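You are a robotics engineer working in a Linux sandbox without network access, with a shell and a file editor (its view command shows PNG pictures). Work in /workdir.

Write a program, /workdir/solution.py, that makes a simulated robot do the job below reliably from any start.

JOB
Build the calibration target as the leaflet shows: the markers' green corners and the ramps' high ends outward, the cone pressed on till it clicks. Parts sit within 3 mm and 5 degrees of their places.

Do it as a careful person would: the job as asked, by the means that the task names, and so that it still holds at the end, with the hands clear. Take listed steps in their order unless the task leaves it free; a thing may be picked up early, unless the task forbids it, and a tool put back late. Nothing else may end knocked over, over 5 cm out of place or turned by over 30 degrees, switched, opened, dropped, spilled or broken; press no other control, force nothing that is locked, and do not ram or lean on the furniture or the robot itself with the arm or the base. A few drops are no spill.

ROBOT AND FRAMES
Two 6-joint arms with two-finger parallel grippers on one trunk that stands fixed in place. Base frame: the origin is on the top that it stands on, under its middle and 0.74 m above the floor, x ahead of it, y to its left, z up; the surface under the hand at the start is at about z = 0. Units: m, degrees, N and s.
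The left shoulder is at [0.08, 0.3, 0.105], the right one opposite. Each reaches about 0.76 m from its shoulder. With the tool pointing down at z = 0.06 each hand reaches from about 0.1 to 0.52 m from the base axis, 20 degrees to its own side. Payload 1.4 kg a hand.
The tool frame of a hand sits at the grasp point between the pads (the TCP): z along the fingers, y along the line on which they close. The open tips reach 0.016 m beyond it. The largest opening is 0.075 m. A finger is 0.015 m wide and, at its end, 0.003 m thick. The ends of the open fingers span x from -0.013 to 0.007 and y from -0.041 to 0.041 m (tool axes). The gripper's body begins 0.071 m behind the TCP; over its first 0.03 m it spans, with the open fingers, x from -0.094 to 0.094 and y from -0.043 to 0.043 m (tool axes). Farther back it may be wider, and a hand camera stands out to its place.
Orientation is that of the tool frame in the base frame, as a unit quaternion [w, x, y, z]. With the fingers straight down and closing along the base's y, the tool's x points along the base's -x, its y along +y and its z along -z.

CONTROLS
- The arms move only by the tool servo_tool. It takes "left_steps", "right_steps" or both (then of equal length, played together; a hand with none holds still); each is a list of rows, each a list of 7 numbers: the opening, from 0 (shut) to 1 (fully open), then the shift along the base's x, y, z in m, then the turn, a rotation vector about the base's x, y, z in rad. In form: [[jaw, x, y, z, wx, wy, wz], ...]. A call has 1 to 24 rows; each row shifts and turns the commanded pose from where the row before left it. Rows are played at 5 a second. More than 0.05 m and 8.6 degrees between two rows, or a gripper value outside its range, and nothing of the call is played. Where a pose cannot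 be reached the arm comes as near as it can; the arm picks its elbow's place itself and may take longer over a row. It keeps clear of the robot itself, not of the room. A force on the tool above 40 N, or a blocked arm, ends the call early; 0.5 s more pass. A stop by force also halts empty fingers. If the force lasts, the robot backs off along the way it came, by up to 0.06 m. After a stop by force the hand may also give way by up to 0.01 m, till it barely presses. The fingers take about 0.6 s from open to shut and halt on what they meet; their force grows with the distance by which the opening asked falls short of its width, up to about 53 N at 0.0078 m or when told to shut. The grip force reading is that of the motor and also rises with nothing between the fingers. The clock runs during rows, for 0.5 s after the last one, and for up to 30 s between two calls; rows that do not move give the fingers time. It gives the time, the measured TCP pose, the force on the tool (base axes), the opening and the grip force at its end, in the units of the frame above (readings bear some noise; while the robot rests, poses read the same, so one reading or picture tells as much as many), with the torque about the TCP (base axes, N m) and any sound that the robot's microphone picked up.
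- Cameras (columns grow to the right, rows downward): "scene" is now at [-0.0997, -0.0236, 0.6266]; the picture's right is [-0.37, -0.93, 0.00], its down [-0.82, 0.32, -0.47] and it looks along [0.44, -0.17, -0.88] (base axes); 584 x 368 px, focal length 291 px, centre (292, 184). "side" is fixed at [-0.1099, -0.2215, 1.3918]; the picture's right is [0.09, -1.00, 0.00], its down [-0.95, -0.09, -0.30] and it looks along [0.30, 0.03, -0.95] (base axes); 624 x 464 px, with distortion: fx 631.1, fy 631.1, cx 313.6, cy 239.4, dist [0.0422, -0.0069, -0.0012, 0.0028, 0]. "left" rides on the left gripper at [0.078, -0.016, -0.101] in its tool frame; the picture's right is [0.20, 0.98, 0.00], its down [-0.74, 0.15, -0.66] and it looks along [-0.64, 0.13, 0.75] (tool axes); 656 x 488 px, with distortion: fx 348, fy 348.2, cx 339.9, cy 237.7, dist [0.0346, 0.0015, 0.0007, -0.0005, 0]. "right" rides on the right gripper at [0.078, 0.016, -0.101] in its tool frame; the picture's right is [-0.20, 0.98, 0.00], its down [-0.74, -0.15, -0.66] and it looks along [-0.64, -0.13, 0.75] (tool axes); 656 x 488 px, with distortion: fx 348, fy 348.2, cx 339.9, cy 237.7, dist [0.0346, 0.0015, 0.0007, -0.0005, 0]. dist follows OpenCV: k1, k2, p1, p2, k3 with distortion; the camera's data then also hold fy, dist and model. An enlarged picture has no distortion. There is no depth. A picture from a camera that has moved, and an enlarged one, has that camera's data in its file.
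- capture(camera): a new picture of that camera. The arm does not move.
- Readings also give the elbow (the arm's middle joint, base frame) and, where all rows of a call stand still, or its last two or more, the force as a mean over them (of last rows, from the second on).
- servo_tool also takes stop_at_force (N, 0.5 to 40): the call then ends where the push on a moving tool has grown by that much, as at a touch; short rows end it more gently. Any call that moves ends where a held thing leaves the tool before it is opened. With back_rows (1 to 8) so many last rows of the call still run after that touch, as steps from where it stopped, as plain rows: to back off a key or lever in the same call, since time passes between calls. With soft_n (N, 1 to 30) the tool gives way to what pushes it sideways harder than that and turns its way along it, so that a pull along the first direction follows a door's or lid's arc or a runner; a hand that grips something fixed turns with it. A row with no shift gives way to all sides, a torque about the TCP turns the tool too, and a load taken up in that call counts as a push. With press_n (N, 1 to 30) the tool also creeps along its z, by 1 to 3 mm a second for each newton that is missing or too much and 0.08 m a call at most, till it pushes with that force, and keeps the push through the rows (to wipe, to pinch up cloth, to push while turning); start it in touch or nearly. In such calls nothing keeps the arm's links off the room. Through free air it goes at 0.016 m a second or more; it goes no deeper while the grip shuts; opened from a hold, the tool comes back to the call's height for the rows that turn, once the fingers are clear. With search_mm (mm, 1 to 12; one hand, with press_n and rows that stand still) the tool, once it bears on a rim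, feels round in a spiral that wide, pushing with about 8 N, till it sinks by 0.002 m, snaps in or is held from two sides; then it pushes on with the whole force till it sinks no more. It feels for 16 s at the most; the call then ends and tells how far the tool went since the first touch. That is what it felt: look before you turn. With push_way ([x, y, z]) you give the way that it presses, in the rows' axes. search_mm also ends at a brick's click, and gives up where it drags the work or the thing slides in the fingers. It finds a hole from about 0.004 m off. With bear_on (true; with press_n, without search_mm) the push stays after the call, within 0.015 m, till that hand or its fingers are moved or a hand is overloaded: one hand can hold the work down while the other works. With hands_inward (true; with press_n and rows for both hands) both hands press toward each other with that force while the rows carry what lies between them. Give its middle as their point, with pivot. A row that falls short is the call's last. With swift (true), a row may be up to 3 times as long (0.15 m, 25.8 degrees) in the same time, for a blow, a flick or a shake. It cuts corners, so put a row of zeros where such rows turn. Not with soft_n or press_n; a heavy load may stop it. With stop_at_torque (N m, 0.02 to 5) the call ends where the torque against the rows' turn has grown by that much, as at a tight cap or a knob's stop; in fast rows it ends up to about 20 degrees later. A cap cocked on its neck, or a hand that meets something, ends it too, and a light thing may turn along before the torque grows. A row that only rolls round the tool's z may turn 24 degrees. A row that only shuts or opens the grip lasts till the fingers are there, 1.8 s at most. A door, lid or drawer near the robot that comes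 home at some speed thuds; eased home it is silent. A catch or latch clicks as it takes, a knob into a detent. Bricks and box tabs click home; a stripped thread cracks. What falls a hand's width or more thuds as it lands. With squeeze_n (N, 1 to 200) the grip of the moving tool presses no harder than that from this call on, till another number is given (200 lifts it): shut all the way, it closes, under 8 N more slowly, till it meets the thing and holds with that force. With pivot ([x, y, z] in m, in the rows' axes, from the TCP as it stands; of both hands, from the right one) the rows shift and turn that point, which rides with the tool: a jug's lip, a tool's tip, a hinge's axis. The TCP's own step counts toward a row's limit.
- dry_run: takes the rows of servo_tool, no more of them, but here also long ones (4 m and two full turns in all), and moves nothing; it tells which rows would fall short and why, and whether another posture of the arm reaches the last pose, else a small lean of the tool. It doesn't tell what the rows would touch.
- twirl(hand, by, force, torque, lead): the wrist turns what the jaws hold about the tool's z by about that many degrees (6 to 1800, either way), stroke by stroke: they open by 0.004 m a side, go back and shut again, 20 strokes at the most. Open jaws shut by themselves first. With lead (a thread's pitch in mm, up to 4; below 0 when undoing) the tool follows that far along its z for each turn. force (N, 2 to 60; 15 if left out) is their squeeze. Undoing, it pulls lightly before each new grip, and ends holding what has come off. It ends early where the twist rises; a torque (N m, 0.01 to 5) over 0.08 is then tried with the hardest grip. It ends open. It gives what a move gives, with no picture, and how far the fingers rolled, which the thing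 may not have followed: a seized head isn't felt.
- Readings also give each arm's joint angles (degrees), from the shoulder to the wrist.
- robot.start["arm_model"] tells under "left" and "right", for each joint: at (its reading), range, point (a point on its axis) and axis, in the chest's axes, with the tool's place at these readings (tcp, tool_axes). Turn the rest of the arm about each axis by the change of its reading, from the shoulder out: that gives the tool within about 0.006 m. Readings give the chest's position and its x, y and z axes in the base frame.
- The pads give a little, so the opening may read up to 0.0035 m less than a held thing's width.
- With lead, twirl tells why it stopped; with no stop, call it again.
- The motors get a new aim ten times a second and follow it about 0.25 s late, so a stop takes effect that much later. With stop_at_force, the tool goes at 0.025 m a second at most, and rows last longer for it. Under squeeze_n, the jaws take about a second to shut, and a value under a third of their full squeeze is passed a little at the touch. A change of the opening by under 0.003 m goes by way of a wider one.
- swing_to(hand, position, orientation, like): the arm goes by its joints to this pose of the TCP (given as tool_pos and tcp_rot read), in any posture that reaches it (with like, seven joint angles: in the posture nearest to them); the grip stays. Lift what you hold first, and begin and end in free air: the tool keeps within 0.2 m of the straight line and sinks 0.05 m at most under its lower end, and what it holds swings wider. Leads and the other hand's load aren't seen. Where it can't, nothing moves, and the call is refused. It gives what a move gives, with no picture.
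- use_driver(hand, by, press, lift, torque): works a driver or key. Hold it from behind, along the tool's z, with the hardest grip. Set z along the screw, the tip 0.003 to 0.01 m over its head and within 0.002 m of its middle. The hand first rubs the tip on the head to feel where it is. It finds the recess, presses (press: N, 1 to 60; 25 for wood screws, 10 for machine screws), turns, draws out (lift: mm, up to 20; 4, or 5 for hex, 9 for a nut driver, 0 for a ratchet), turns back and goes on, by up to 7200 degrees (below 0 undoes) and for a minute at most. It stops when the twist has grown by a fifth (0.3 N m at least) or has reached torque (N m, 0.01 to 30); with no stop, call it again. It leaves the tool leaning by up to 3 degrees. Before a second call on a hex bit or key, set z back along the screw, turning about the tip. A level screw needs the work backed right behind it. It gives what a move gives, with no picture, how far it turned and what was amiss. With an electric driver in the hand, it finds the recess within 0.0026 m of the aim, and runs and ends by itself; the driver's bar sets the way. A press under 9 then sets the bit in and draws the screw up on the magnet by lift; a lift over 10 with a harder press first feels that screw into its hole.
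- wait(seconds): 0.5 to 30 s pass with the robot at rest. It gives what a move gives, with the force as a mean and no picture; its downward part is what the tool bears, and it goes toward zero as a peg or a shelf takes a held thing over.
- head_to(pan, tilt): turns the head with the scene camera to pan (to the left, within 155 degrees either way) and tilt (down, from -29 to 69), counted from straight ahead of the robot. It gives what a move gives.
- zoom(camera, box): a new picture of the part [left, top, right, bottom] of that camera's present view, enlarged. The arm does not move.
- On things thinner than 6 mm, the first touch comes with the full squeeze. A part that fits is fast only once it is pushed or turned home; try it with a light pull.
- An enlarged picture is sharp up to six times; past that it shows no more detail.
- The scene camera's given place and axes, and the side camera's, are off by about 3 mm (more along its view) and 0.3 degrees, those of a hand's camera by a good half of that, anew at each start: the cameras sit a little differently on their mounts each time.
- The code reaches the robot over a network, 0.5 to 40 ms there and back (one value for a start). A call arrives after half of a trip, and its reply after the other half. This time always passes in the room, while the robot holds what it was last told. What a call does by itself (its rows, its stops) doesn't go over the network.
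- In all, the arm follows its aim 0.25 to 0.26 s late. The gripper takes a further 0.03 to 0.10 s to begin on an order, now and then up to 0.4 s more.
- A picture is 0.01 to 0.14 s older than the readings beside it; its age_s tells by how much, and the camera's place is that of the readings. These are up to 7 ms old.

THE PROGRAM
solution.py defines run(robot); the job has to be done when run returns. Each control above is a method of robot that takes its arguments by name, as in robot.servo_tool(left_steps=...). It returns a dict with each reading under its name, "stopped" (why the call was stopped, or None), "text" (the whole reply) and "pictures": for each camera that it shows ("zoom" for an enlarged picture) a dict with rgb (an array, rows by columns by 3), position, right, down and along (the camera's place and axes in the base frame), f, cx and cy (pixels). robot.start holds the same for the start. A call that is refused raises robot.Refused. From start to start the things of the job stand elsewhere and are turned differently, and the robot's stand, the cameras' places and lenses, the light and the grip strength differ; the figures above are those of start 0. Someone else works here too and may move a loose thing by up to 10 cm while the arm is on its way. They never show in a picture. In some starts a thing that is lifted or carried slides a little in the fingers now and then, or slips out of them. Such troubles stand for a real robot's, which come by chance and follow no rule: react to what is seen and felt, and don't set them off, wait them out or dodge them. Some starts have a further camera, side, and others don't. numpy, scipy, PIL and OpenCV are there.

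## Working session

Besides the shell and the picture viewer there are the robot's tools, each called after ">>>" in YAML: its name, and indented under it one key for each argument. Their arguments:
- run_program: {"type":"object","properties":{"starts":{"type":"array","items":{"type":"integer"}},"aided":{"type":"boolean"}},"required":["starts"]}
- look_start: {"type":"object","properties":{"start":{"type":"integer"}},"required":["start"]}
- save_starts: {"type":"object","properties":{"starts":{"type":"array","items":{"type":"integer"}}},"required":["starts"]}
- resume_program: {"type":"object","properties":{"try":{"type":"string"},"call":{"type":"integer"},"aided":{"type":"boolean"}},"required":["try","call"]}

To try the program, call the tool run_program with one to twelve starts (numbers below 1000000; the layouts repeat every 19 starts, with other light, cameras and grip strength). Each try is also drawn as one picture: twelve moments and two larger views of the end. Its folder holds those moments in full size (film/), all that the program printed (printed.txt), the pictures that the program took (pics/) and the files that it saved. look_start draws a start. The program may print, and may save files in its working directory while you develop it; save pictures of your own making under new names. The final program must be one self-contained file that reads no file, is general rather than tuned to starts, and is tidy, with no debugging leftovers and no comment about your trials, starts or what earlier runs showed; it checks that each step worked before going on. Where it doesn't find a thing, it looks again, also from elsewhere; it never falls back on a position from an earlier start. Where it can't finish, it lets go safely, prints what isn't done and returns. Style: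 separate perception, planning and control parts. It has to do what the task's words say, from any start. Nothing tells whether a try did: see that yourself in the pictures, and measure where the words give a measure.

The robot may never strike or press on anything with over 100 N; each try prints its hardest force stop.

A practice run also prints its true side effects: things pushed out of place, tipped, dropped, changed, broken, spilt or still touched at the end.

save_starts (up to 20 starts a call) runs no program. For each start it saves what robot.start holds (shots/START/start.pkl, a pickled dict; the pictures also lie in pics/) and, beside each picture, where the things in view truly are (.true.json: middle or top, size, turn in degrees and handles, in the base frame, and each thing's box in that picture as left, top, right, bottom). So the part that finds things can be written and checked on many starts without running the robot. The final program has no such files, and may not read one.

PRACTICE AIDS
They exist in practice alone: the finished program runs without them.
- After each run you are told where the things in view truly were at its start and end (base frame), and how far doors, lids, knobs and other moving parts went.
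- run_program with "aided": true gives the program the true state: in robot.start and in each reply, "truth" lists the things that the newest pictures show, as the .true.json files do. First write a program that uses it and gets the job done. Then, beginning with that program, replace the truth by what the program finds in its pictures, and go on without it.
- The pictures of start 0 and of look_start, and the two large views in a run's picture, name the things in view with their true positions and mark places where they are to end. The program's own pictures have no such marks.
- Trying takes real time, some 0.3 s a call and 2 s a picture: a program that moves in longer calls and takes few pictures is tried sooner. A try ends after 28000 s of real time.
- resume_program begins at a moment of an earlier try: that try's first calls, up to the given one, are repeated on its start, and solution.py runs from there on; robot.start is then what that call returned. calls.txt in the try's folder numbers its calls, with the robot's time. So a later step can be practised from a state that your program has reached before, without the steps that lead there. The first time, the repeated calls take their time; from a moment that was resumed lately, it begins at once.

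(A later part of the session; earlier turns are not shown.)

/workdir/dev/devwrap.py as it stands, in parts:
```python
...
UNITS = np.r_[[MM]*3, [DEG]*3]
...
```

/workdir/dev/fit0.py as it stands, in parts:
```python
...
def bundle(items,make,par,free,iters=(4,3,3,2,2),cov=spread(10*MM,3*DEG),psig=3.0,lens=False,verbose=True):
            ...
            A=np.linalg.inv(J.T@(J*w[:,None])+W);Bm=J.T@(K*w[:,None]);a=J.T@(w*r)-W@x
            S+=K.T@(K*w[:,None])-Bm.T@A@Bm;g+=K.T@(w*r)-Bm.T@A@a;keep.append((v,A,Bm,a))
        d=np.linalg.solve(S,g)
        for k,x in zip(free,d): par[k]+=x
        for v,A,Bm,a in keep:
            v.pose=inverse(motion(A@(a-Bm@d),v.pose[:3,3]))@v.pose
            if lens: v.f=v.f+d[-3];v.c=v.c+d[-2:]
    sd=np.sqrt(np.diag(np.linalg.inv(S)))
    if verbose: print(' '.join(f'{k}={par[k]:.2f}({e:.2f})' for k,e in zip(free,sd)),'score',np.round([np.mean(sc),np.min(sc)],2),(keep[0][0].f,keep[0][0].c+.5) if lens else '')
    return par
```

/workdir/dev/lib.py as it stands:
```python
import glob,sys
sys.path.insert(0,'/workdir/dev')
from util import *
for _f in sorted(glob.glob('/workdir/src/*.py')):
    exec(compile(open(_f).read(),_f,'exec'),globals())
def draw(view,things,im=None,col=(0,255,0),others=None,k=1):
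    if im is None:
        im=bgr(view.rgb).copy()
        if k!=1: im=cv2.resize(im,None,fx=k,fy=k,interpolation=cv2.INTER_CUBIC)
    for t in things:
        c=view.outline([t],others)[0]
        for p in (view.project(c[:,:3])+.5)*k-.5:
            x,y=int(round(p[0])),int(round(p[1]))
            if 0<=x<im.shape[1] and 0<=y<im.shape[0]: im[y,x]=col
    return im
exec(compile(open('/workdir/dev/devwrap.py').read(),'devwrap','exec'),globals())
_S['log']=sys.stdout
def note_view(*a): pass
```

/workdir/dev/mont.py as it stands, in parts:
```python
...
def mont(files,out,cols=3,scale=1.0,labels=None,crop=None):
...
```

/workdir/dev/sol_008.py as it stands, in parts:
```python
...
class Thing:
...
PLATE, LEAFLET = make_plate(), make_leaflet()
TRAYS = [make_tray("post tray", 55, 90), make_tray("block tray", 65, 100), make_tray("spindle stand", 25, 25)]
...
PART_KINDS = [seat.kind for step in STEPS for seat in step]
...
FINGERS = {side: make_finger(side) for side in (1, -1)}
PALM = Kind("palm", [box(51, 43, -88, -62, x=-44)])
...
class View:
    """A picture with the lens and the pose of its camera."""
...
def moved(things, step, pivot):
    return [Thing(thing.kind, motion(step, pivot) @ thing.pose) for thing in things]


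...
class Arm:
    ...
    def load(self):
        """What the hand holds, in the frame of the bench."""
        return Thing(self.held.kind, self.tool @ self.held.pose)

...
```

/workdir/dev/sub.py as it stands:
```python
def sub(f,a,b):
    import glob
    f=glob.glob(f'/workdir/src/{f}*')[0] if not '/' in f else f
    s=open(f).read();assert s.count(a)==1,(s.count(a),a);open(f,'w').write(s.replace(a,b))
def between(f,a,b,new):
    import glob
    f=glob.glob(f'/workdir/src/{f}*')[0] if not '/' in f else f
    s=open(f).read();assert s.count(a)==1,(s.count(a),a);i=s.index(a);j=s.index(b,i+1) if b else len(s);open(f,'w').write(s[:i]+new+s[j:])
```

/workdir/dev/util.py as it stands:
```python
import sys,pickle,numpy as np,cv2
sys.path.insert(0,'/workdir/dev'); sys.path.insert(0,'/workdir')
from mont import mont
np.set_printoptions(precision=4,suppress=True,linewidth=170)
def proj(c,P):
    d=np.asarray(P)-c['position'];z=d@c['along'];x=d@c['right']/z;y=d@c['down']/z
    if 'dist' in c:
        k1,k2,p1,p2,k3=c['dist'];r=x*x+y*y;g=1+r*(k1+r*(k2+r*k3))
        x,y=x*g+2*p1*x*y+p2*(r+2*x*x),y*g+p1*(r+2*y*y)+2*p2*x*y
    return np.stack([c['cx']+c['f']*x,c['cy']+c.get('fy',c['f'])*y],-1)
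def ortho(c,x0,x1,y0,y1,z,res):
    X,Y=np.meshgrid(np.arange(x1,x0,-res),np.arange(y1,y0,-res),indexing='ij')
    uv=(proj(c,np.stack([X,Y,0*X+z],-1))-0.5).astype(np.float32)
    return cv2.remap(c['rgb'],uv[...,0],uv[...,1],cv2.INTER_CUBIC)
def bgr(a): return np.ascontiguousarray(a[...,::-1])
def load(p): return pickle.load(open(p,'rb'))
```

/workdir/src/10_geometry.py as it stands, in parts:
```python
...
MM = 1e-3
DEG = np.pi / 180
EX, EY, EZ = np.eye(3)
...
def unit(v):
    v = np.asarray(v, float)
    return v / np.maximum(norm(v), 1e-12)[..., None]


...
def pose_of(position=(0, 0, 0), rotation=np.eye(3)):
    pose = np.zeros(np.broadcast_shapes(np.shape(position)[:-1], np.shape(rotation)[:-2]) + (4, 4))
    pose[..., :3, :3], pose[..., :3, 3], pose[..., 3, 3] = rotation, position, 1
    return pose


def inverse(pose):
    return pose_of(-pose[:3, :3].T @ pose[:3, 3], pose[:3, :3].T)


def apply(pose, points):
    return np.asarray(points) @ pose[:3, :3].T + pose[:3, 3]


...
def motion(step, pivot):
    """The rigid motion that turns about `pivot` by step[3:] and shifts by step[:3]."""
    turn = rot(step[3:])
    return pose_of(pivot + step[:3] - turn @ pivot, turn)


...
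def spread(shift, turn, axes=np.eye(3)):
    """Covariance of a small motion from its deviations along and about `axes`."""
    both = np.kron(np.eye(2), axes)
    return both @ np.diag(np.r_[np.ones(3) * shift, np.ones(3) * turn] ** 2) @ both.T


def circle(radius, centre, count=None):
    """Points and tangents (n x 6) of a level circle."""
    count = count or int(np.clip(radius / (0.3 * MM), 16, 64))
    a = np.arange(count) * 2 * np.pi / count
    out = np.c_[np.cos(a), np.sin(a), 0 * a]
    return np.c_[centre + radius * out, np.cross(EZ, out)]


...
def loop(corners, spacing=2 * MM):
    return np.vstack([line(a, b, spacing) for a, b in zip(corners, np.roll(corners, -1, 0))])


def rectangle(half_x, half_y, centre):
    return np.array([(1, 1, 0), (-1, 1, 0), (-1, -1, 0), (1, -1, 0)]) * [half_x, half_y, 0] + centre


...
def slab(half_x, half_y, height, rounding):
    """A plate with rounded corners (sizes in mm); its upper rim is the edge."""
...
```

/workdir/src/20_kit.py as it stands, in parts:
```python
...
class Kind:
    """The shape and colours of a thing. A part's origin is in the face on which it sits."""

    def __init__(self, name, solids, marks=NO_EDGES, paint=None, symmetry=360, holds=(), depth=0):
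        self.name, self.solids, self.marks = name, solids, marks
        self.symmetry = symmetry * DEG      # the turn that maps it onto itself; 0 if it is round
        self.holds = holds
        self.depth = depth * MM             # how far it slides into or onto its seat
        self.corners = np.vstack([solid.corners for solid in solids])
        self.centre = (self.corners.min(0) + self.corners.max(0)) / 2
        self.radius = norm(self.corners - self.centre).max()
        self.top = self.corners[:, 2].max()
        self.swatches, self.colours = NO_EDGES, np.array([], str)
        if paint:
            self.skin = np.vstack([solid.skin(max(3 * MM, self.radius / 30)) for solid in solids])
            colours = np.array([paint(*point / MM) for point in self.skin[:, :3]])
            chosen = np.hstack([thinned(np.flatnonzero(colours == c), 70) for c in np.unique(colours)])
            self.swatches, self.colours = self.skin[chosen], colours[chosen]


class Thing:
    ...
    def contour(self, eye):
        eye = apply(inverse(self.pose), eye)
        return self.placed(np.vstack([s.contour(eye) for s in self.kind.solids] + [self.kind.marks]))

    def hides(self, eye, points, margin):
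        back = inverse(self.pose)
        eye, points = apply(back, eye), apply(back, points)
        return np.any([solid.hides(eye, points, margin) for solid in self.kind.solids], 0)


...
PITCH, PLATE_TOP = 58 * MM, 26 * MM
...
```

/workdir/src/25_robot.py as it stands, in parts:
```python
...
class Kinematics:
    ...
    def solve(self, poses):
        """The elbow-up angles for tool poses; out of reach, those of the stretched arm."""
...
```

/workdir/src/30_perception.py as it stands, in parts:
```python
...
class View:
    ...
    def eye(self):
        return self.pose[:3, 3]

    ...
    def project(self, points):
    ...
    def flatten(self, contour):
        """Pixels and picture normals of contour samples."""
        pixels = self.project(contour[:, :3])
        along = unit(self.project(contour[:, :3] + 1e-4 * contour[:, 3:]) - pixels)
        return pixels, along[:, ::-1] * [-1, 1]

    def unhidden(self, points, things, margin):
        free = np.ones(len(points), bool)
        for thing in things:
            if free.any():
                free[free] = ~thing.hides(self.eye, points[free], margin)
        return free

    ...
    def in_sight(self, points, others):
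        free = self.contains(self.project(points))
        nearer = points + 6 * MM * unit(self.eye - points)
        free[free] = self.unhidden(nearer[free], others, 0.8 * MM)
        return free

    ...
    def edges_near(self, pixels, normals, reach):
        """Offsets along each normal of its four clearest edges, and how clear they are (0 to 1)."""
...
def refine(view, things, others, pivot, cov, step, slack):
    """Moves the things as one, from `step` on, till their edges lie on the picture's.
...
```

```bash
cd /workdir
egrep 'PLAN|closed|insert|REPLY|END' runs/008_start21/log.txt | sed 's/ q \[.*//' | cut -c1-130 | tail -20; awk '$1>=143 && $1<=174' runs/008_start21/log.txt | grep see | cut -c1-160; egrep 'thing (cone|leaf|medium)' runs/008_start0/log.txt
cat > dev/ov.py <<'EOF'
# overlay: python3 dev/ov.py rundir out cols scale n1 n2 ...
import sys,os,json;sys.path.insert(0,'/workdir/dev')
from lib import *
KINDS={k.name:k for k in [PLATE,LEAFLET,PALM]+TRAYS+PART_KINDS};KINDS['finger1']=FINGERS[1];KINDS['finger-1']=FINGERS[-1]
def picfiles(run):
    calls=[l.split() for l in open(run+'/calls.txt')];ns=[int(c[0]) for c in calls if c[3] in('capture','zoom')]
    fs=sorted([f for f in glob.glob(run+'/pics/*.png')+glob.glob(run+'/pics/*.jpg') if not os.path.basename(f).startswith('000')],key=lambda f:int(os.path.basename(f).split('_')[0]))
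    return dict(zip(ns,fs))
def unpack(ts): return [Thing(KINDS[n],p) for n,p in ts if n in KINDS]
def viewof(d,files):
    v=View(dict(rgb=bgr(cv2.imread(files[d['n']])),position=d['pose'][:3,3],right=d['pose'][:3,0],down=d['pose'][:3,1],along=d['pose'][:3,2],f=d['focal'][0],fy=d['focal'][1],cx=d['middle'][0]+.5,cy=d['middle'][1]+.5,dist=d['dist']))
    return v
if __name__=='__main__':
    run=sys.argv[1];L=load(run+'/log.pkl');F=picfiles(run);ims=[];labs=[]
    for n in map(int,sys.argv[5:]):
        im=cv2.imread(F[n])
        for d in L['views']:
            if d['n']==n: im=draw(viewof(d,F),moved(unpack(d['things']),d['match'][0],d['pivot']),im,others=unpack(d['others']))
        ims.append(im);labs.append(str(n))
    mont(ims,sys.argv[2],int(sys.argv[3]),float(sys.argv[4]),labs)
EOF
rm -f view/*; ls runs/008_start21/pics | wc -l; grep -c -E 'capture|zoom' runs/008_start21/calls.txt; du -sh runs/008_start21; df -h . | tail -1; python3 dev/ov.py runs/008_start21 view/a.png 3 0.8 146 151 154 160 161 172
```

```text
336 366s insert error [-0.10 -0.33 -1.60 0.30 -0.38 -0.00] [-0.6 0.5 6.40]
340 370s PLAN corner marker at row 1, column 2 right cost 1.27 from [0.2329 -0.4976 0.018] tilt 5
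349 384s closed 0.0371 51.60 [-0.35 0.25 -0.50 0.14 -0.11 0.09]
368 404s insert error [0.17 -0.23 -1.03 0.03 -0.10 0.38] [0.80 0.5 4.60]
372 408s PLAN corner marker at row -1, column 2 right cost 0.6264 from [0.3055 -0.5679 0.018] tilt 5
381 422s closed 0.0371 51.90 [0.15 0.21 0.57 0.14 -0.01 0.25]
404 440s insert error [0.34 0.35 -2.18 0.11 -0.24 0.20] [-1.10 1.70 6.60]
408 444s PLAN ramp block at row 0, column 2 right cost 2.68 from [0.233 -0.568 0.018] tilt 25
415 456s closed 0.0371 52.40 [-0.51 0.02 -0.46 -0.10 -0.03 -0.09]
428 470s insert error [0.73 -0.75 -1.00 -0.04 0.05 -0.07] [0. 0.5 5.30]
432 474s PLAN corner marker at row 1, column -2 right cost 2.06 from [0.3051 -0.4272 0.018] tilt 15
438 485s closed 0.0371 51.80 [-0.31 0.18 0.11 0.17 0.01 0.36]
447 495s insert error [-0.61 0.31 0.01 -0.15 0.12 0.33] [1.70 0.3 5.60]
451 498s PLAN corner marker at row -1, column -2 right cost 1.00 from [0.2328 -0.4272 0.018] tilt 5
458 509s closed 0.0371 51.90 [-0.24 0.41 0.05 0.06 -0.17 -0.12]
480 525s insert error [-0.19 0.42 -2.71 0.19 0.02 -0.10] [0.6 -1.50 8.00]
484 529s PLAN ramp block at row 0, column -2 right cost 2.68 from [0.3054 -0.4975 0.018] tilt 20
492 540s closed 0.0272 52.40 [-0.36 0.12 0.87 0.20 0.00 0.34]
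514 556s insert error [-0.73 1.45 -0.98 0.41 -0.08 0.12] [0.80 -0.70 7.00]
520 568s END real 892 cpu 116
144 178s   see post tray 2 step [-1.32 0.88 1.41 0.01 0.07 0.04] sd0 2.80 sd [1.58 1.68 1.59 0.30 0.29 0.28] e0.00 c0.00 s0.00
144 178s   see cone 1 step [-1.51 0.92 1.86 0.09 -0.00 0.01] sd0 5.00 sd [0.49 0.63 0.66 0.29 0.28 3.01] e0.81 c1.00 s1.00
146 180s   see post tray 2 step [-1.11 -0.04 -0.36 0.07 0.00 -0.09] sd0 2.40 sd [0.70 0.68 1.03 0.28 0.28 0.26] e0.96 c1.00 s0.07
146 180s   see cone 1 step [1.00 -0.98 0.16 0.09 0.02 -0.03] sd0 2.50 sd [0.44 0.55 0.45 0.27 0.26 3.01] e0.76 c1.00 s1.00
151 185s   see cone 1 step [-0.53 0.00 -0.69 0.01 0.05 -0.00] sd0 1.40 sd [0.25 0.08 0.36 0.33 1.24 0.47] e0.42 c1.00 s0.75
154 191s   see cone 1 step [0.88 0.63 -2.51 0.43 -5.75 -0.22] sd0 4.30 sd [0.24 0.10 0.35 0.57 0.67 1.41] e0.51 c1.00 s0.79
155 191s   see base plate 1 step [-0.08 0.81 -0.35 0.07 0.14 -0.03] sd0 2.40 sd [0.18 0.19 0.15 0.10 0.11 0.10] e0.87 c1.00 s0.41
157 193s   see cone 1 step [-0.16 0.26 -0.09 0.03 -0.09 -0.02] sd0 1.40 sd [0.21 0.08 0.32 0.28 0.64 0.48] e0.53 c1.00 s0.78
158 193s   see base plate 1 step [0.05 0.05 0.16 -0.01 0.01 0.02] sd0 1.10 sd [0.14 0.14 0.13 0.07 0.09 0.07] e0.87 c1.00 s0.43
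160 194s   see cone 1 step [0.08 0.03 -0.11 0.04 -0.08 -0.01] sd0 1.40 sd [0.21 0.08 0.32 0.28 0.66 0.48] e0.53 c1.00 s0.78
161 194s   see base plate 1 step [-0.00 -0.08 -0.01 0.01 -0.00 -0.02] sd0 0.4 sd [0.12 0.12 0.11 0.06 0.08 0.06] e0.88 c1.00 s0.43
172 203s   see cone 1 step [-0.92 0.07 -0.14 0.47 2.31 -0.18] sd0 1.40 sd [0.23 0.08 0.32 0.32 1.11 0.48] e0.46 c1.00 s0.78
16 14s thing leaflet [0.4808 -0.1127 -0.] [-0. 0. -5.90]
16 14s thing cone [0.4904 0.1654 -0.] [-0. 0. 0.1]
16 14s thing medium step disc [0.3962 0.0998 -0.] [-0. 0. 0.1]
488
240
100M	runs/008_start21
/dev/vda        252G  4.7G   77G   6% /
```

View /workdir/view/a.png

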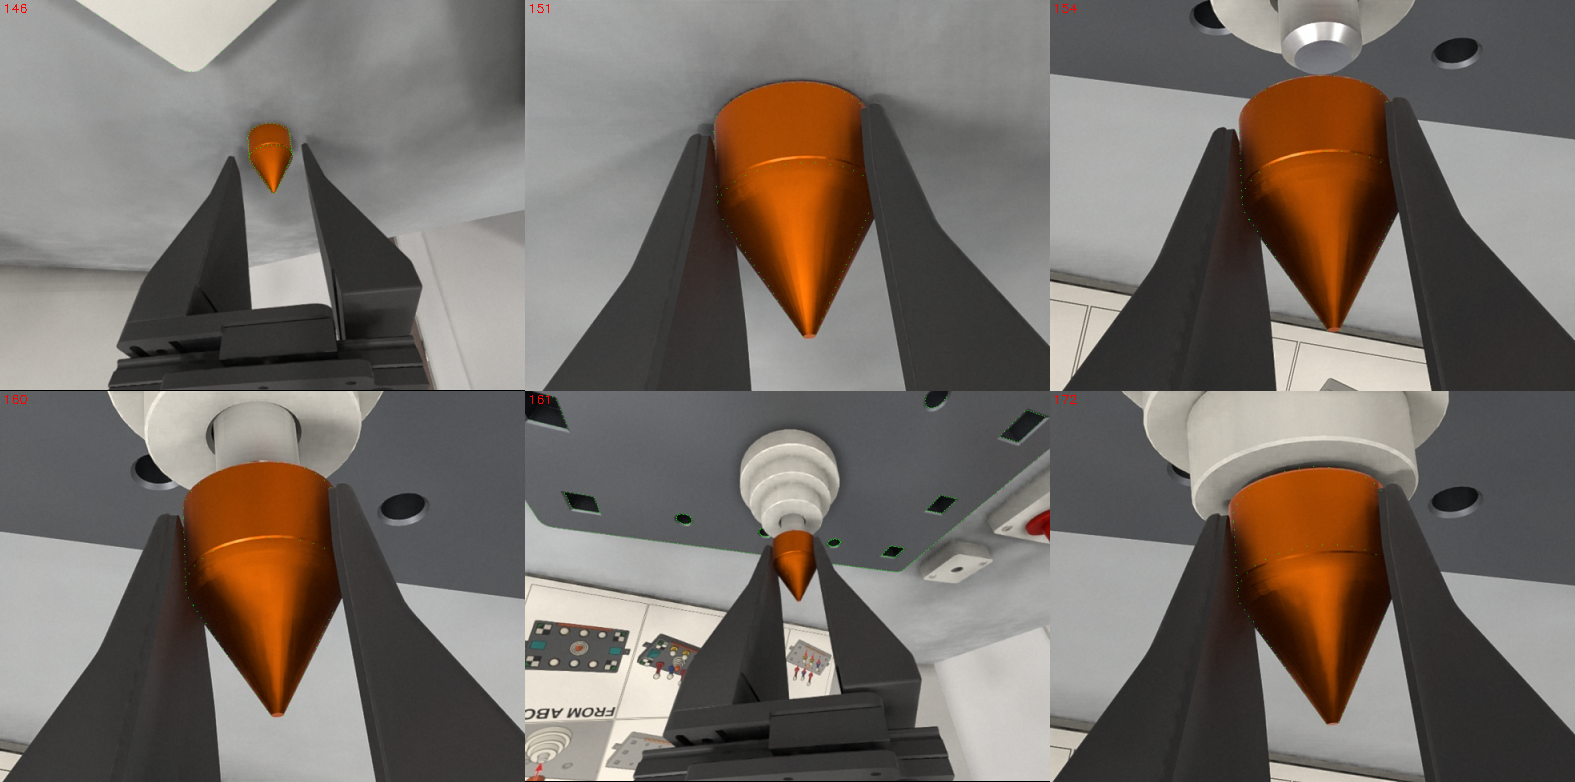

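```bash
cd /workdir && for r in 008_start21 008_start0; do grep -A1 -E 'closed' runs/$r/log.txt | grep see | cut -c1-150 > /tmp/a; grep -B3 'align' runs/$r/log.txt | grep 'sd0 4.30' | cut -c1-150 > /tmp/b; paste -d'\n' /tmp/a /tmp/b | sed 's/sd0 [0-9.]* //; s/   see//'; done; grep -B1 'insert' runs/008_start21/log.txt >/dev/null; awk '/TRUTH/{l=$0} /insert error/{print l}' runs/008_start21/log.txt | cut -c1-110
```

```text
36 71s spindle 1 step [0.56 -0.62 -0.49 -0.00 -0.16 0.04] sd [0.30 0.09 0.41 0.16 0.31 0.49] e0.63 c1.00 s0.71
39 76s spindle 1 step [-0.51 -0.42 0.35 0.10 0.05 -0.00] sd [0.37 0.10 0.49 0.29 0.43 1.48] e0.64 c1.00 s0.64
69 101s large step disc 1 step [-0.01 0.59 0.35 0.39 -0.18 -0.12] sd [0.13 0.07 0.20 0.25 0.21 0.49] e0.58 c1.00 s0.88
72 108s large step disc 1 step [0.24 -0.26 -0.57 0.61 0.19 -0.08] sd [0.14 0.08 0.21 0.34 0.20 1.48] e0.59 c1.00 s0.88
92 128s medium step disc 1 step [-0.61 0.15 -0.72 -0.26 -0.18 0.13] sd [0.16 0.07 0.23 0.28 0.12 0.44] e0.50 c1.00 s0.86
95 134s medium step disc 1 step [-1.32 -1.09 1.03 0.22 0.76 0.03] sd [0.15 0.09 0.23 0.78 0.13 1.29] e0.56 c1.00 s0.85
124 157s small step disc 1 step [-0.13 0.07 -0.39 0.42 -0.26 -0.04] sd [0.16 0.06 0.23 0.28 0.26 0.50] e0.52 c1.00 s0.84
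127 163s small step disc 1 step [0.80 0.18 -0.50 0.30 0.39 -0.04] sd [0.20 0.07 0.28 0.32 0.29 1.49] e0.49 c1.00 s0.85
151 185s cone 1 step [-0.53 0.00 -0.69 0.01 0.05 -0.00] sd [0.25 0.08 0.36 0.33 1.24 0.47] e0.42 c1.00 s0.75
154 191s cone 1 step [0.88 0.63 -2.51 0.43 -5.75 -0.22] sd [0.24 0.10 0.35 0.57 0.67 1.41] e0.51 c1.00 s0.79
183 217s red ball post 1 step [0.01 -0.38 -0.46 -0.16 0.03 0.04] sd [0.29 0.10 0.38 0.17 0.23 0.48] e0.75 c0.97 s0.96
186 224s red ball post 1 step [-0.34 -0.49 -0.13 -0.09 0.04 0.02] sd [0.32 0.10 0.42 0.41 0.25 1.45] e0.81 c0.97 s0.96
210 247s yellow ball post 1 step [-0.20 0.49 -0.56 -0.20 -0.16 -0.02] sd [0.26 0.11 0.37 0.30 0.47 0.50] e0.46 c1.00 s0.88
213 253s yellow ball post 1 step [-0.06 1.07 -1.16 1.81 0.19 -0.43] sd [0.24 0.11 0.35 0.35 0.41 1.47] e0.59 c1.00 s0.86
232 272s blue ball post 1 step [0.42 -0.00 -1.12 -0.20 -0.02 0.04] sd [0.23 0.08 0.30 0.15 0.23 0.49] e0.75 c1.00 s0.95
235 278s blue ball post 1 step [-0.53 -0.66 0.39 0.13 -0.00 0.01] sd [0.26 0.09 0.34 0.29 0.25 1.48] e0.73 c1.00 s0.95
264 301s red ball post 1 step [0.15 -0.26 -0.48 -0.31 0.15 0.09] sd [0.29 0.10 0.38 0.17 0.23 0.48] e0.73 c0.97 s0.96
267 306s red ball post 1 step [-0.57 -1.05 -0.19 0.02 -0.06 0.03] sd [0.32 0.10 0.41 0.41 0.26 1.45] e0.80 c0.97 s0.96
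295 328s yellow ball post 1 step [0.24 0.40 -0.95 -0.22 -0.25 0.08] sd [0.15 0.07 0.23 0.24 0.31 0.47] e0.67 c0.98 s0.93
298 334s yellow ball post 1 step [-0.36 0.14 -0.39 0.23 -0.10 -0.08] sd [0.16 0.07 0.24 0.54 0.33 1.41] e0.71 c0.98 s0.93
315 351s blue ball post 1 step [0.21 0.16 -0.60 -0.69 -0.31 0.31] sd [0.23 0.08 0.30 0.25 0.33 0.46] e0.79 c1.00 s0.95
318 357s blue ball post 1 step [-0.49 -0.29 -0.07 -0.04 0.08 0.02] sd [0.26 0.10 0.35 0.65 0.37 1.36] e0.67 c1.00 s0.95
350 384s corner marker 1 step [0.26 0.70 -1.42 0.68 -0.98 0.01] sd [0.15 0.05 0.20 0.26 0.21 0.13] e0.62 c1.00 s0.93
354 395s corner marker 1 step [0.94 -0.24 -0.34 -0.08 0.37 -0.46] sd [0.15 0.05 0.20 0.29 0.22 0.13] e0.69 c1.00 s0.94
382 422s corner marker 1 step [0.56 -0.18 -1.55 0.63 1.10 0.11] sd [0.12 0.03 0.15 0.24 0.22 0.12] e0.67 c1.00 s0.94
386 430s corner marker 1 step [0.26 0.32 0.57 0.42 -0.38 -0.04] sd [0.12 0.05 0.16 0.28 0.21 0.15] e0.70 c1.00 s0.88
416 456s ramp block 1 step [0.35 -0.33 -1.21 -0.25 0.42 -0.13] sd [0.15 0.06 0.21 0.21 0.23 0.25] e0.66 c0.94 s0.89
420 466s ramp block 1 step [0.15 0.50 -0.30 -0.22 -0.05 -0.32] sd [0.15 0.07 0.22 0.24 0.23 0.28] e0.72 c0.94 s0.79
439 485s corner marker 1 step [0.99 -0.39 -1.83 0.09 0.36 0.26] sd [0.11 0.03 0.15 0.20 0.17 0.11] e0.65 c0.94 s0.91
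442 491s corner marker 1 step [0.05 -0.46 0.02 -0.33 -0.04 -0.23] sd [0.11 0.03 0.15 0.21 0.17 0.11] e0.69 c0.94 s0.89
459 509s corner marker 1 step [1.39 -0.56 -1.79 -0.37 0.14 0.04] sd [0.15 0.04 0.20 0.24 0.22 0.13] e0.64 c0.94 s0.91
462 515s corner marker 1 step [-0.49 -0.34 0.68 0.28 -0.20 -0.13] sd [0.14 0.05 0.19 0.30 0.21 0.14] e0.67 c0.93 s0.94
493 540s ramp block 1 step [1.12 -0.22 -1.19 -0.05 0.39 -0.24] sd [0.11 0.07 0.16 0.17 0.09 0.19] e0.83 c1.00 s0.79
496 546s ramp block 1 step [0.43 -0.67 -0.54 -0.14 0.06 -0.47] sd [0.11 0.08 0.16 0.18 0.09 0.22] e0.83 c1.00 s0.78
37 73s spindle 1 step [0.05 0.13 -0.34 -0.11 -0.02 0.01] sd [0.30 0.09 0.41 0.15 0.31 0.49] e0.63 c1.00 s0.68
40 78s spindle 1 step [-0.49 -0.14 -0.54 0.12 -0.26 -0.01] sd [0.37 0.10 0.49 0.29 0.40 1.48] e0.64 c1.00 s0.65
62 97s large step disc 1 step [-0.68 -0.88 -1.68 0.64 0.16 -0.05] sd [0.13 0.07 0.22 0.23 0.21 0.49] e0.64 c1.00 s0.88
65 103s large step disc 1 step [0.53 -0.23 0.50 0.26 -0.28 -0.02] sd [0.15 0.08 0.22 0.34 0.21 1.48] e0.59 c1.00 s0.89
86 124s medium step disc 1 step [-0.16 -0.00 0.05 -0.42 -0.35 0.19] sd [0.15 0.06 0.22 0.25 0.15 0.46] e0.51 c1.00 s0.87
89 130s medium step disc 1 step [-1.80 -0.94 0.63 -0.01 0.66 0.11] sd [0.15 0.08 0.23 0.66 0.15 1.35] e0.54 c1.00 s0.88
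118 153s small step disc 1 step [0.31 -0.43 -0.24 0.60 -0.10 -0.03] sd [0.15 0.06 0.23 0.28 0.26 0.50] e0.55 c1.00 s0.84
121 159s small step disc 1 step [0.88 -0.03 -0.14 0.37 0.12 -0.03] sd [0.20 0.07 0.28 0.33 0.29 1.49] e0.50 c1.00 s0.85
55 83s   TRUTH steel spindle mine-true [0.3 -0.3 1.60] tilt 1 0.4 yaw -121.00 148.90 [0.285 -0.199 0.059]
79 110s   TRUTH large step disc mine-true [-0.4 -0.3 1.30] tilt 0 0.1 yaw -16.00 -119.90 [0.285 -0.2 0.087]
111 141s   TRUTH medium step disc mine-true [0.70 -0. 0.90] tilt 0 0.1 yaw -103.00 149.60 [0.283 -0.201 0.084]
137 167s   TRUTH small step disc mine-true [-0.90 -0.4 1.80] tilt 0 0.1 yaw -79.00 -134.60 [0.286 -0.2 0.085]
140 171s   TRUTH small step disc mine-true [0.1 -0.3 1.70] tilt 0 0.2 yaw -79.00 -134.60 [0.285 -0.2 0.06]
196 228s   TRUTH tall ball post mine-true [1.10 -0.2 1.70] tilt 1 0.1 yaw -135.00 134.60 [0.342 -0.258 0.074]
220 257s   TRUTH short ball post mine-true [-0.3 1.10 2.10] tilt 1 0.6 yaw -120.00 150.00 [0.227 -0.259 0.054]
251 286s   TRUTH medium ball post mine-true [-0.1 -0.2 0.3] tilt 0 0.2 yaw -90.00 179.50 [0.343 -0.199 0.065]
283 313s   TRUTH tall ball post mine-true [0.4 0.80 0.2] tilt 0 0.1 yaw -120.00 149.50 [0.343 -0.143 0.075]
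302 335s   TRUTH short ball post mine-true [-0.2 0. 0.4] tilt 1 0.3 yaw -105.00 165.20 [0.227 -0.2 0.057]
334 363s   TRUTH medium ball post mine-true [-0.3 -0.4 1.30] tilt 0 0.1 yaw -119.00 150.70 [0.227 -0.141 0.064
367 401s   TRUTH corner marker mine-true [-0.70 -0.1 1.60] tilt 0 0. yaw 179.00 179.70 [0.344 -0.084 0.038]
402 437s   TRUTH corner marker mine-true [-0.2 -1.50 2.20] tilt 1 0.1 yaw -90.00 -89.90 [0.227 -0.084 0.037]
427 468s   TRUTH ramp block mine-true [-0.1 1.50 0.80] tilt 1 0.1 yaw -91.00 -90.10 [0.285 -0.086 0.049]
446 492s   TRUTH corner marker mine-true [1.70 -0. -0.5] tilt 1 0.3 yaw 90.00 90.10 [0.341 -0.316 0.043]
478 522s   TRUTH corner marker mine-true [0.4 -1.60 3.20] tilt 1 0.3 yaw 0. 0.3 [0.227 -0.314 0.038]
512 553s   TRUTH ramp block mine-true [0.5 -2.70 0.80] tilt 0 0.3 yaw 89.00 89.30 [0.284 -0.316 0.048]
```

```bash
cd /workdir && rm -f view/*; python3 dev/ov.py runs/008_start21 view/a.png 3 1.0 477 511 136 426 219 54
```

```text
(no output)
```

View /workdir/view/a.png

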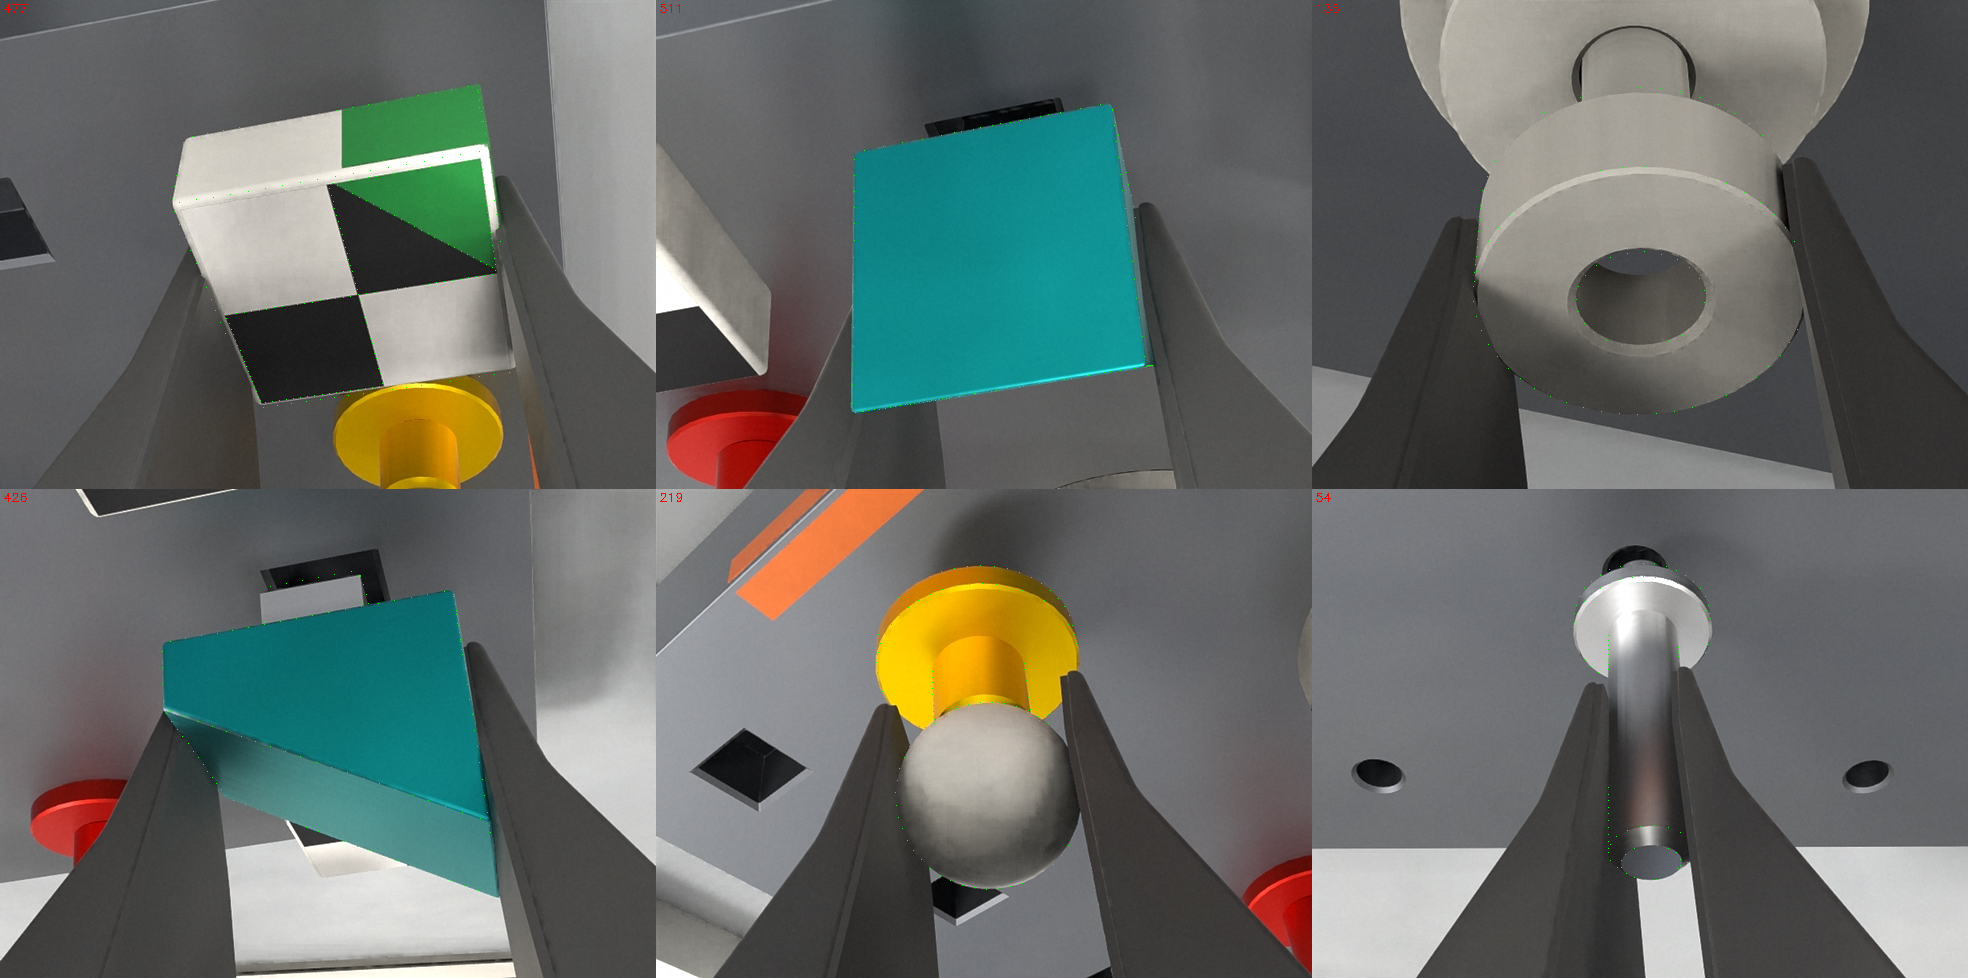

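```bash
cd /workdir && python3 - <<'EOF'
import sys;sys.path.insert(0,'dev')
from sub import *
sub('20','symmetry=360, holds=(), depth=0):','symmetry=360, holds=(), depth=0, recess=0):')
sub('20','''        self.corners = np.vstack([solid.corners for solid in solids])
''','''        self.recess = recess * MM           # how deep under its surface some marks lie
        self.corners = np.vstack([solid.corners for solid in solids])
''')
sub('20','solid.hides(eye, points, margin) for','solid.hides(eye, points, margin - self.kind.recess) for')
EOF
cat > dev/bundle.py <<'EOF'
from ov import *
def gather(runs,test):
    out=[]
    for run in runs:
        L=load(run+'/log.pkl');F=picfiles(run)
        for d in L['views']:
            if test(d): d['world']=L['world'];d['run']=run;out.append((d,F))
    return out
def bundle(make,par,free,data,iters=5,prior=None,sig=0.5):
    V=[]
    for d,F in data:
        v=viewof(d,F);pose=d.get('known',motion(d['match'][0],d['pivot'])@d['things'][0][1]);V.append([v,pose,unpack(d['others']),np.zeros(6),d])
    cov=prior if prior is not None else spread(3*MM,2*DEG);par0=dict(par)
    for it in range(iters):
        kind=make(**par);kinds=[make(**{**par,k:par[k]+1e-4}) for k in free]
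        H=np.eye(len(free))/sig**2;g=-np.array([par[k]-par0[k] for k in free])/sig**2;sc=[]
        for e in V:
            v,pose,oth,step,d=e;piv=pose[:3,3]
            m=refine(v,[Thing(kind,pose)],oth,piv,cov,step,3 if it==0 else 0);e[3]=m.step;sc.append(m.edges)
            t=moved([Thing(kind,pose)],m.step,piv)[0];c=t.contour(v.eye)
            ok=v.unhidden(c[:,:3],[t],-0.2*MM);ok[ok]=v.in_sight(c[ok,:3],oth)
            px,n=v.flatten(c[ok]);off,cl=v.edges_near(px,n,3);w=cl*np.exp(-.5*(off/1.0)**2);b=w.argmax(1);ar=np.arange(len(px));off=off[ar,b];w=w[ar,b]/1.8**2
            cs=[Thing(k,t.pose).contour(v.eye) for k in kinds]
            if any(len(x)!=len(c) for x in cs): continue
            Jp=np.stack([((v.project(x[ok,:3])-px)*n).sum(1)/1e-4 for x in cs],1) if free else np.zeros((len(px),0))
            P=c[ok,:3];rate=np.stack([((v.project(P+1e-5*u)-px)*n).sum(1)/1e-5 for u in np.eye(3)],1);J=np.c_[rate,np.cross(P-piv,rate)]
            Pi=np.linalg.inv(cov);A=(J.T*w)@J+Pi;B=(Jp.T*w)@J;K=B@np.linalg.inv(A)
            H+=(Jp.T*w)@Jp-K@B.T;g+=(Jp.T*w)@off-K@((J.T*w)@off-Pi@m.step)
        dx=np.linalg.solve(H,g)
        for k,x in zip(free,dx): par[k]+=1.3*x
        if it in(0,iters-1): print(len(V),'score %.3f'%np.mean(sc),' '.join(f'{k}={par[k]:.2f}' for k in free))
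    S=np.array([e[3] for e in V]);hor=unit([(e[0].eye-e[1][:3,3])*[1,1,0] for e in V])
    print('  mean step',(S.mean(0)/UNITS).round(2),'sd',(S.std(0)/UNITS).round(2),'toward camera',round((S[:,:3]*hor).sum(1).mean()/MM,2))
    return par,V
EOF
cat > dev/b_plate.py <<'EOF'
import sys;sys.path.insert(0,'dev')
from bundle import *
def mk(hx,hy,hz,ro,ri,c,so,si,sc,s0,s1,sy,rr):
    marks=[loop(rectangle((s1-s0)/2*MM,sy*MM,[-(s0+s1)/2*MM,0,PLATE_TOP]),3*MM)]
    for row,column in itertools.product((-1,0,1),(-2,-1,0,1,2)):
        centre=np.array([row*PITCH,column*PITCH,PLATE_TOP])
        if abs(column)==2: marks+=[loop(rectangle(so*MM,so*MM,centre)),loop(rectangle(si*MM,si*MM,centre-sc*MM*EZ))]
        elif row or not column: marks+=[circle(ro*MM,centre,24),circle(ri*MM,centre-c*MM*EZ,24)]
    return Kind("base plate",[slab(hx,hy,hz,rr)],np.vstack(marks),recess=1.6)
D=gather(['runs/008_start21','runs/008_start0'],lambda d:d['things'][0][0]=='base plate' and len(d['things'])==1)[::2]
par=dict(hx=87.3,hy=145.7,hz=26,ro=5.5,ri=4.4,c=1.1,so=7.55,si=6.4,sc=1.1,s0=78,s1=85.8,sy=86,rr=6)
bundle(mk,par,list(par),D,8)
EOF
python3 dev/b_plate.py
python3 - <<'EOF'
import sys;sys.path.insert(0,'/workdir/dev')
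from ov import *
run='/workdir/runs/008_start21';L=load(run+'/log.pkl');F=picfiles(run);ims=[]
P=inverse(L['world'])@pose_of([0.285,-0.2,0])
for n,cs in ((54,[(1,1),(1,-1)]),(219,[(0,-2)]),(511,[(0,-2)])):
    v=viewof([d for d in L['views'] if d['n']==n][0],F)
    for r,c in cs:
        g=np.arange(-200,200)*0.05*MM;X,Y=np.meshgrid(g,g,indexing='ij')
        uv=v.project(apply(P,np.stack([X+r*PITCH,Y+c*PITCH,0*X+PLATE_TOP],-1))).astype(np.float32)
        im=bgr(cv2.remap(v.rgb,uv,None,cv2.INTER_CUBIC));im=np.clip(im*1.7,0,255).astype(np.uint8);im[::20,::20]=(0,255,0);ims.append(im)
mont(ims,'/workdir/view/b.png',4,1.2)
EOF
```

```text
48 score 0.687 hx=87.20 hy=145.38 hz=26.23 ro=5.03 ri=4.96 c=0.02 so=7.18 si=7.18 sc=0.07 s0=77.60 s1=85.40 sy=85.84 rr=6.05
48 score 0.868 hx=87.17 hy=145.14 hz=26.54 ro=5.01 ri=5.00 c=0.02 so=7.19 si=7.19 sc=0.04 s0=77.31 s1=85.08 sy=85.84 rr=5.97
  mean step [-0.28 -0.04 -0.05  0.09  0.16 -0.04] sd [0.4  0.34 0.48 0.21 0.29 0.23] toward camera 0.34
```

View /workdir/view/b.png

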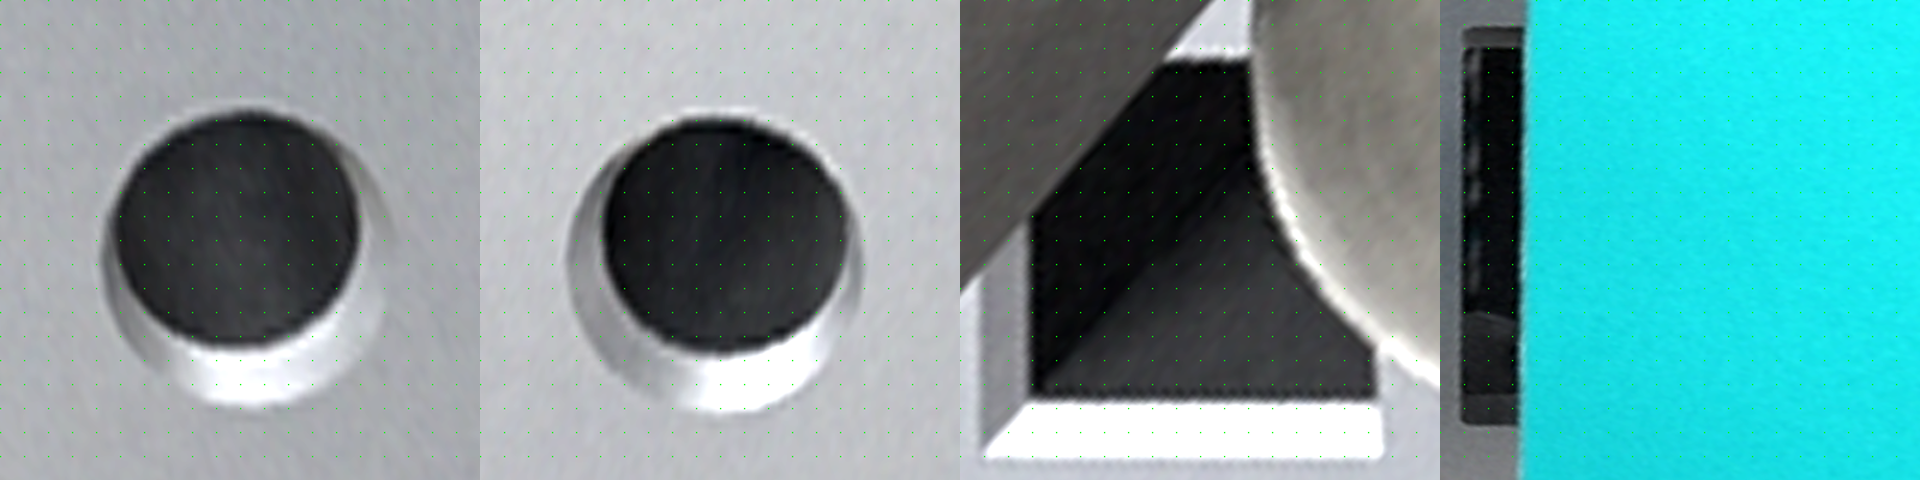

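```bash
cd /workdir && cat > dev/b_plate.py <<'EOF'
import sys;sys.path.insert(0,'dev')
from bundle import *
def mk(hx,hy,hz,ri,c,si,sc,s0,s1,sy,rr):
    marks=[loop(rectangle((s1-s0)/2*MM,sy*MM,[-(s0+s1)/2*MM,0,PLATE_TOP]),3*MM)]
    for row,column in itertools.product((-1,0,1),(-2,-1,0,1,2)):
        centre=np.array([row*PITCH,column*PITCH,PLATE_TOP])
        if abs(column)==2: marks+=[loop(rectangle(si*MM,si*MM,centre-sc*MM*EZ))]
        elif row or not column: marks+=[circle(ri*MM,centre-c*MM*EZ,24)]
    return Kind("base plate",[slab(hx,hy,hz,rr)],np.vstack(marks),recess=1.6)
D=gather(['runs/008_start21','runs/008_start0'],lambda d:d['things'][0][0]=='base plate' and len(d['things'])==1)[::2]
par=dict(hx=87.,hy=145.,hz=26,ri=5.1,c=1,si=7.2,sc=1,s0=77,s1=85,sy=86,rr=6)
bundle(mk,par,list(par),D,10,sig=3)
EOF
python3 dev/b_plate.py
```

```text
48 score 0.849 hx=87.00 hy=145.00 hz=26.00 ri=5.10 c=1.00 si=7.20 sc=1.00 s0=77.00 s1=85.00 sy=86.00 rr=6.00
48 score 0.849 hx=87.00 hy=145.00 hz=26.00 ri=5.10 c=1.00 si=7.20 sc=1.00 s0=77.00 s1=85.00 sy=86.00 rr=6.00
  mean step [-0.37 -0.05  0.93  0.09  0.25 -0.03] sd [0.6  0.44 0.52 0.22 0.35 0.28] toward camera 0.43
```

```bash
cd /workdir && sed -i 's/par=dict(hx=87.,hy=145.,hz=26,ri=5.1,c=1,si=7.2,sc=1,s0=77,s1=85,sy=86,rr=6)/par=dict(hx=86.9,hy=144.9,hz=25.9,ri=5.1,c=1,si=7.2,sc=1,s0=77,s1=85,sy=86,rr=6.02)/' dev/b_plate.py && python3 dev/b_plate.py
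```

```text
48 score 0.857 hx=87.13 hy=145.14 hz=25.18 ri=4.99 c=1.37 si=7.20 sc=1.41 s0=77.98 s1=85.75 sy=84.86 rr=5.95
48 score 0.895 hx=87.13 hy=145.14 hz=25.14 ri=5.00 c=1.43 si=7.19 sc=1.46 s0=77.94 s1=85.75 sy=85.00 rr=5.93
  mean step [-0.14 -0.03  1.22  0.07  0.16 -0.03] sd [0.28 0.38 0.43 0.2  0.15 0.1 ] toward camera 0.27
```

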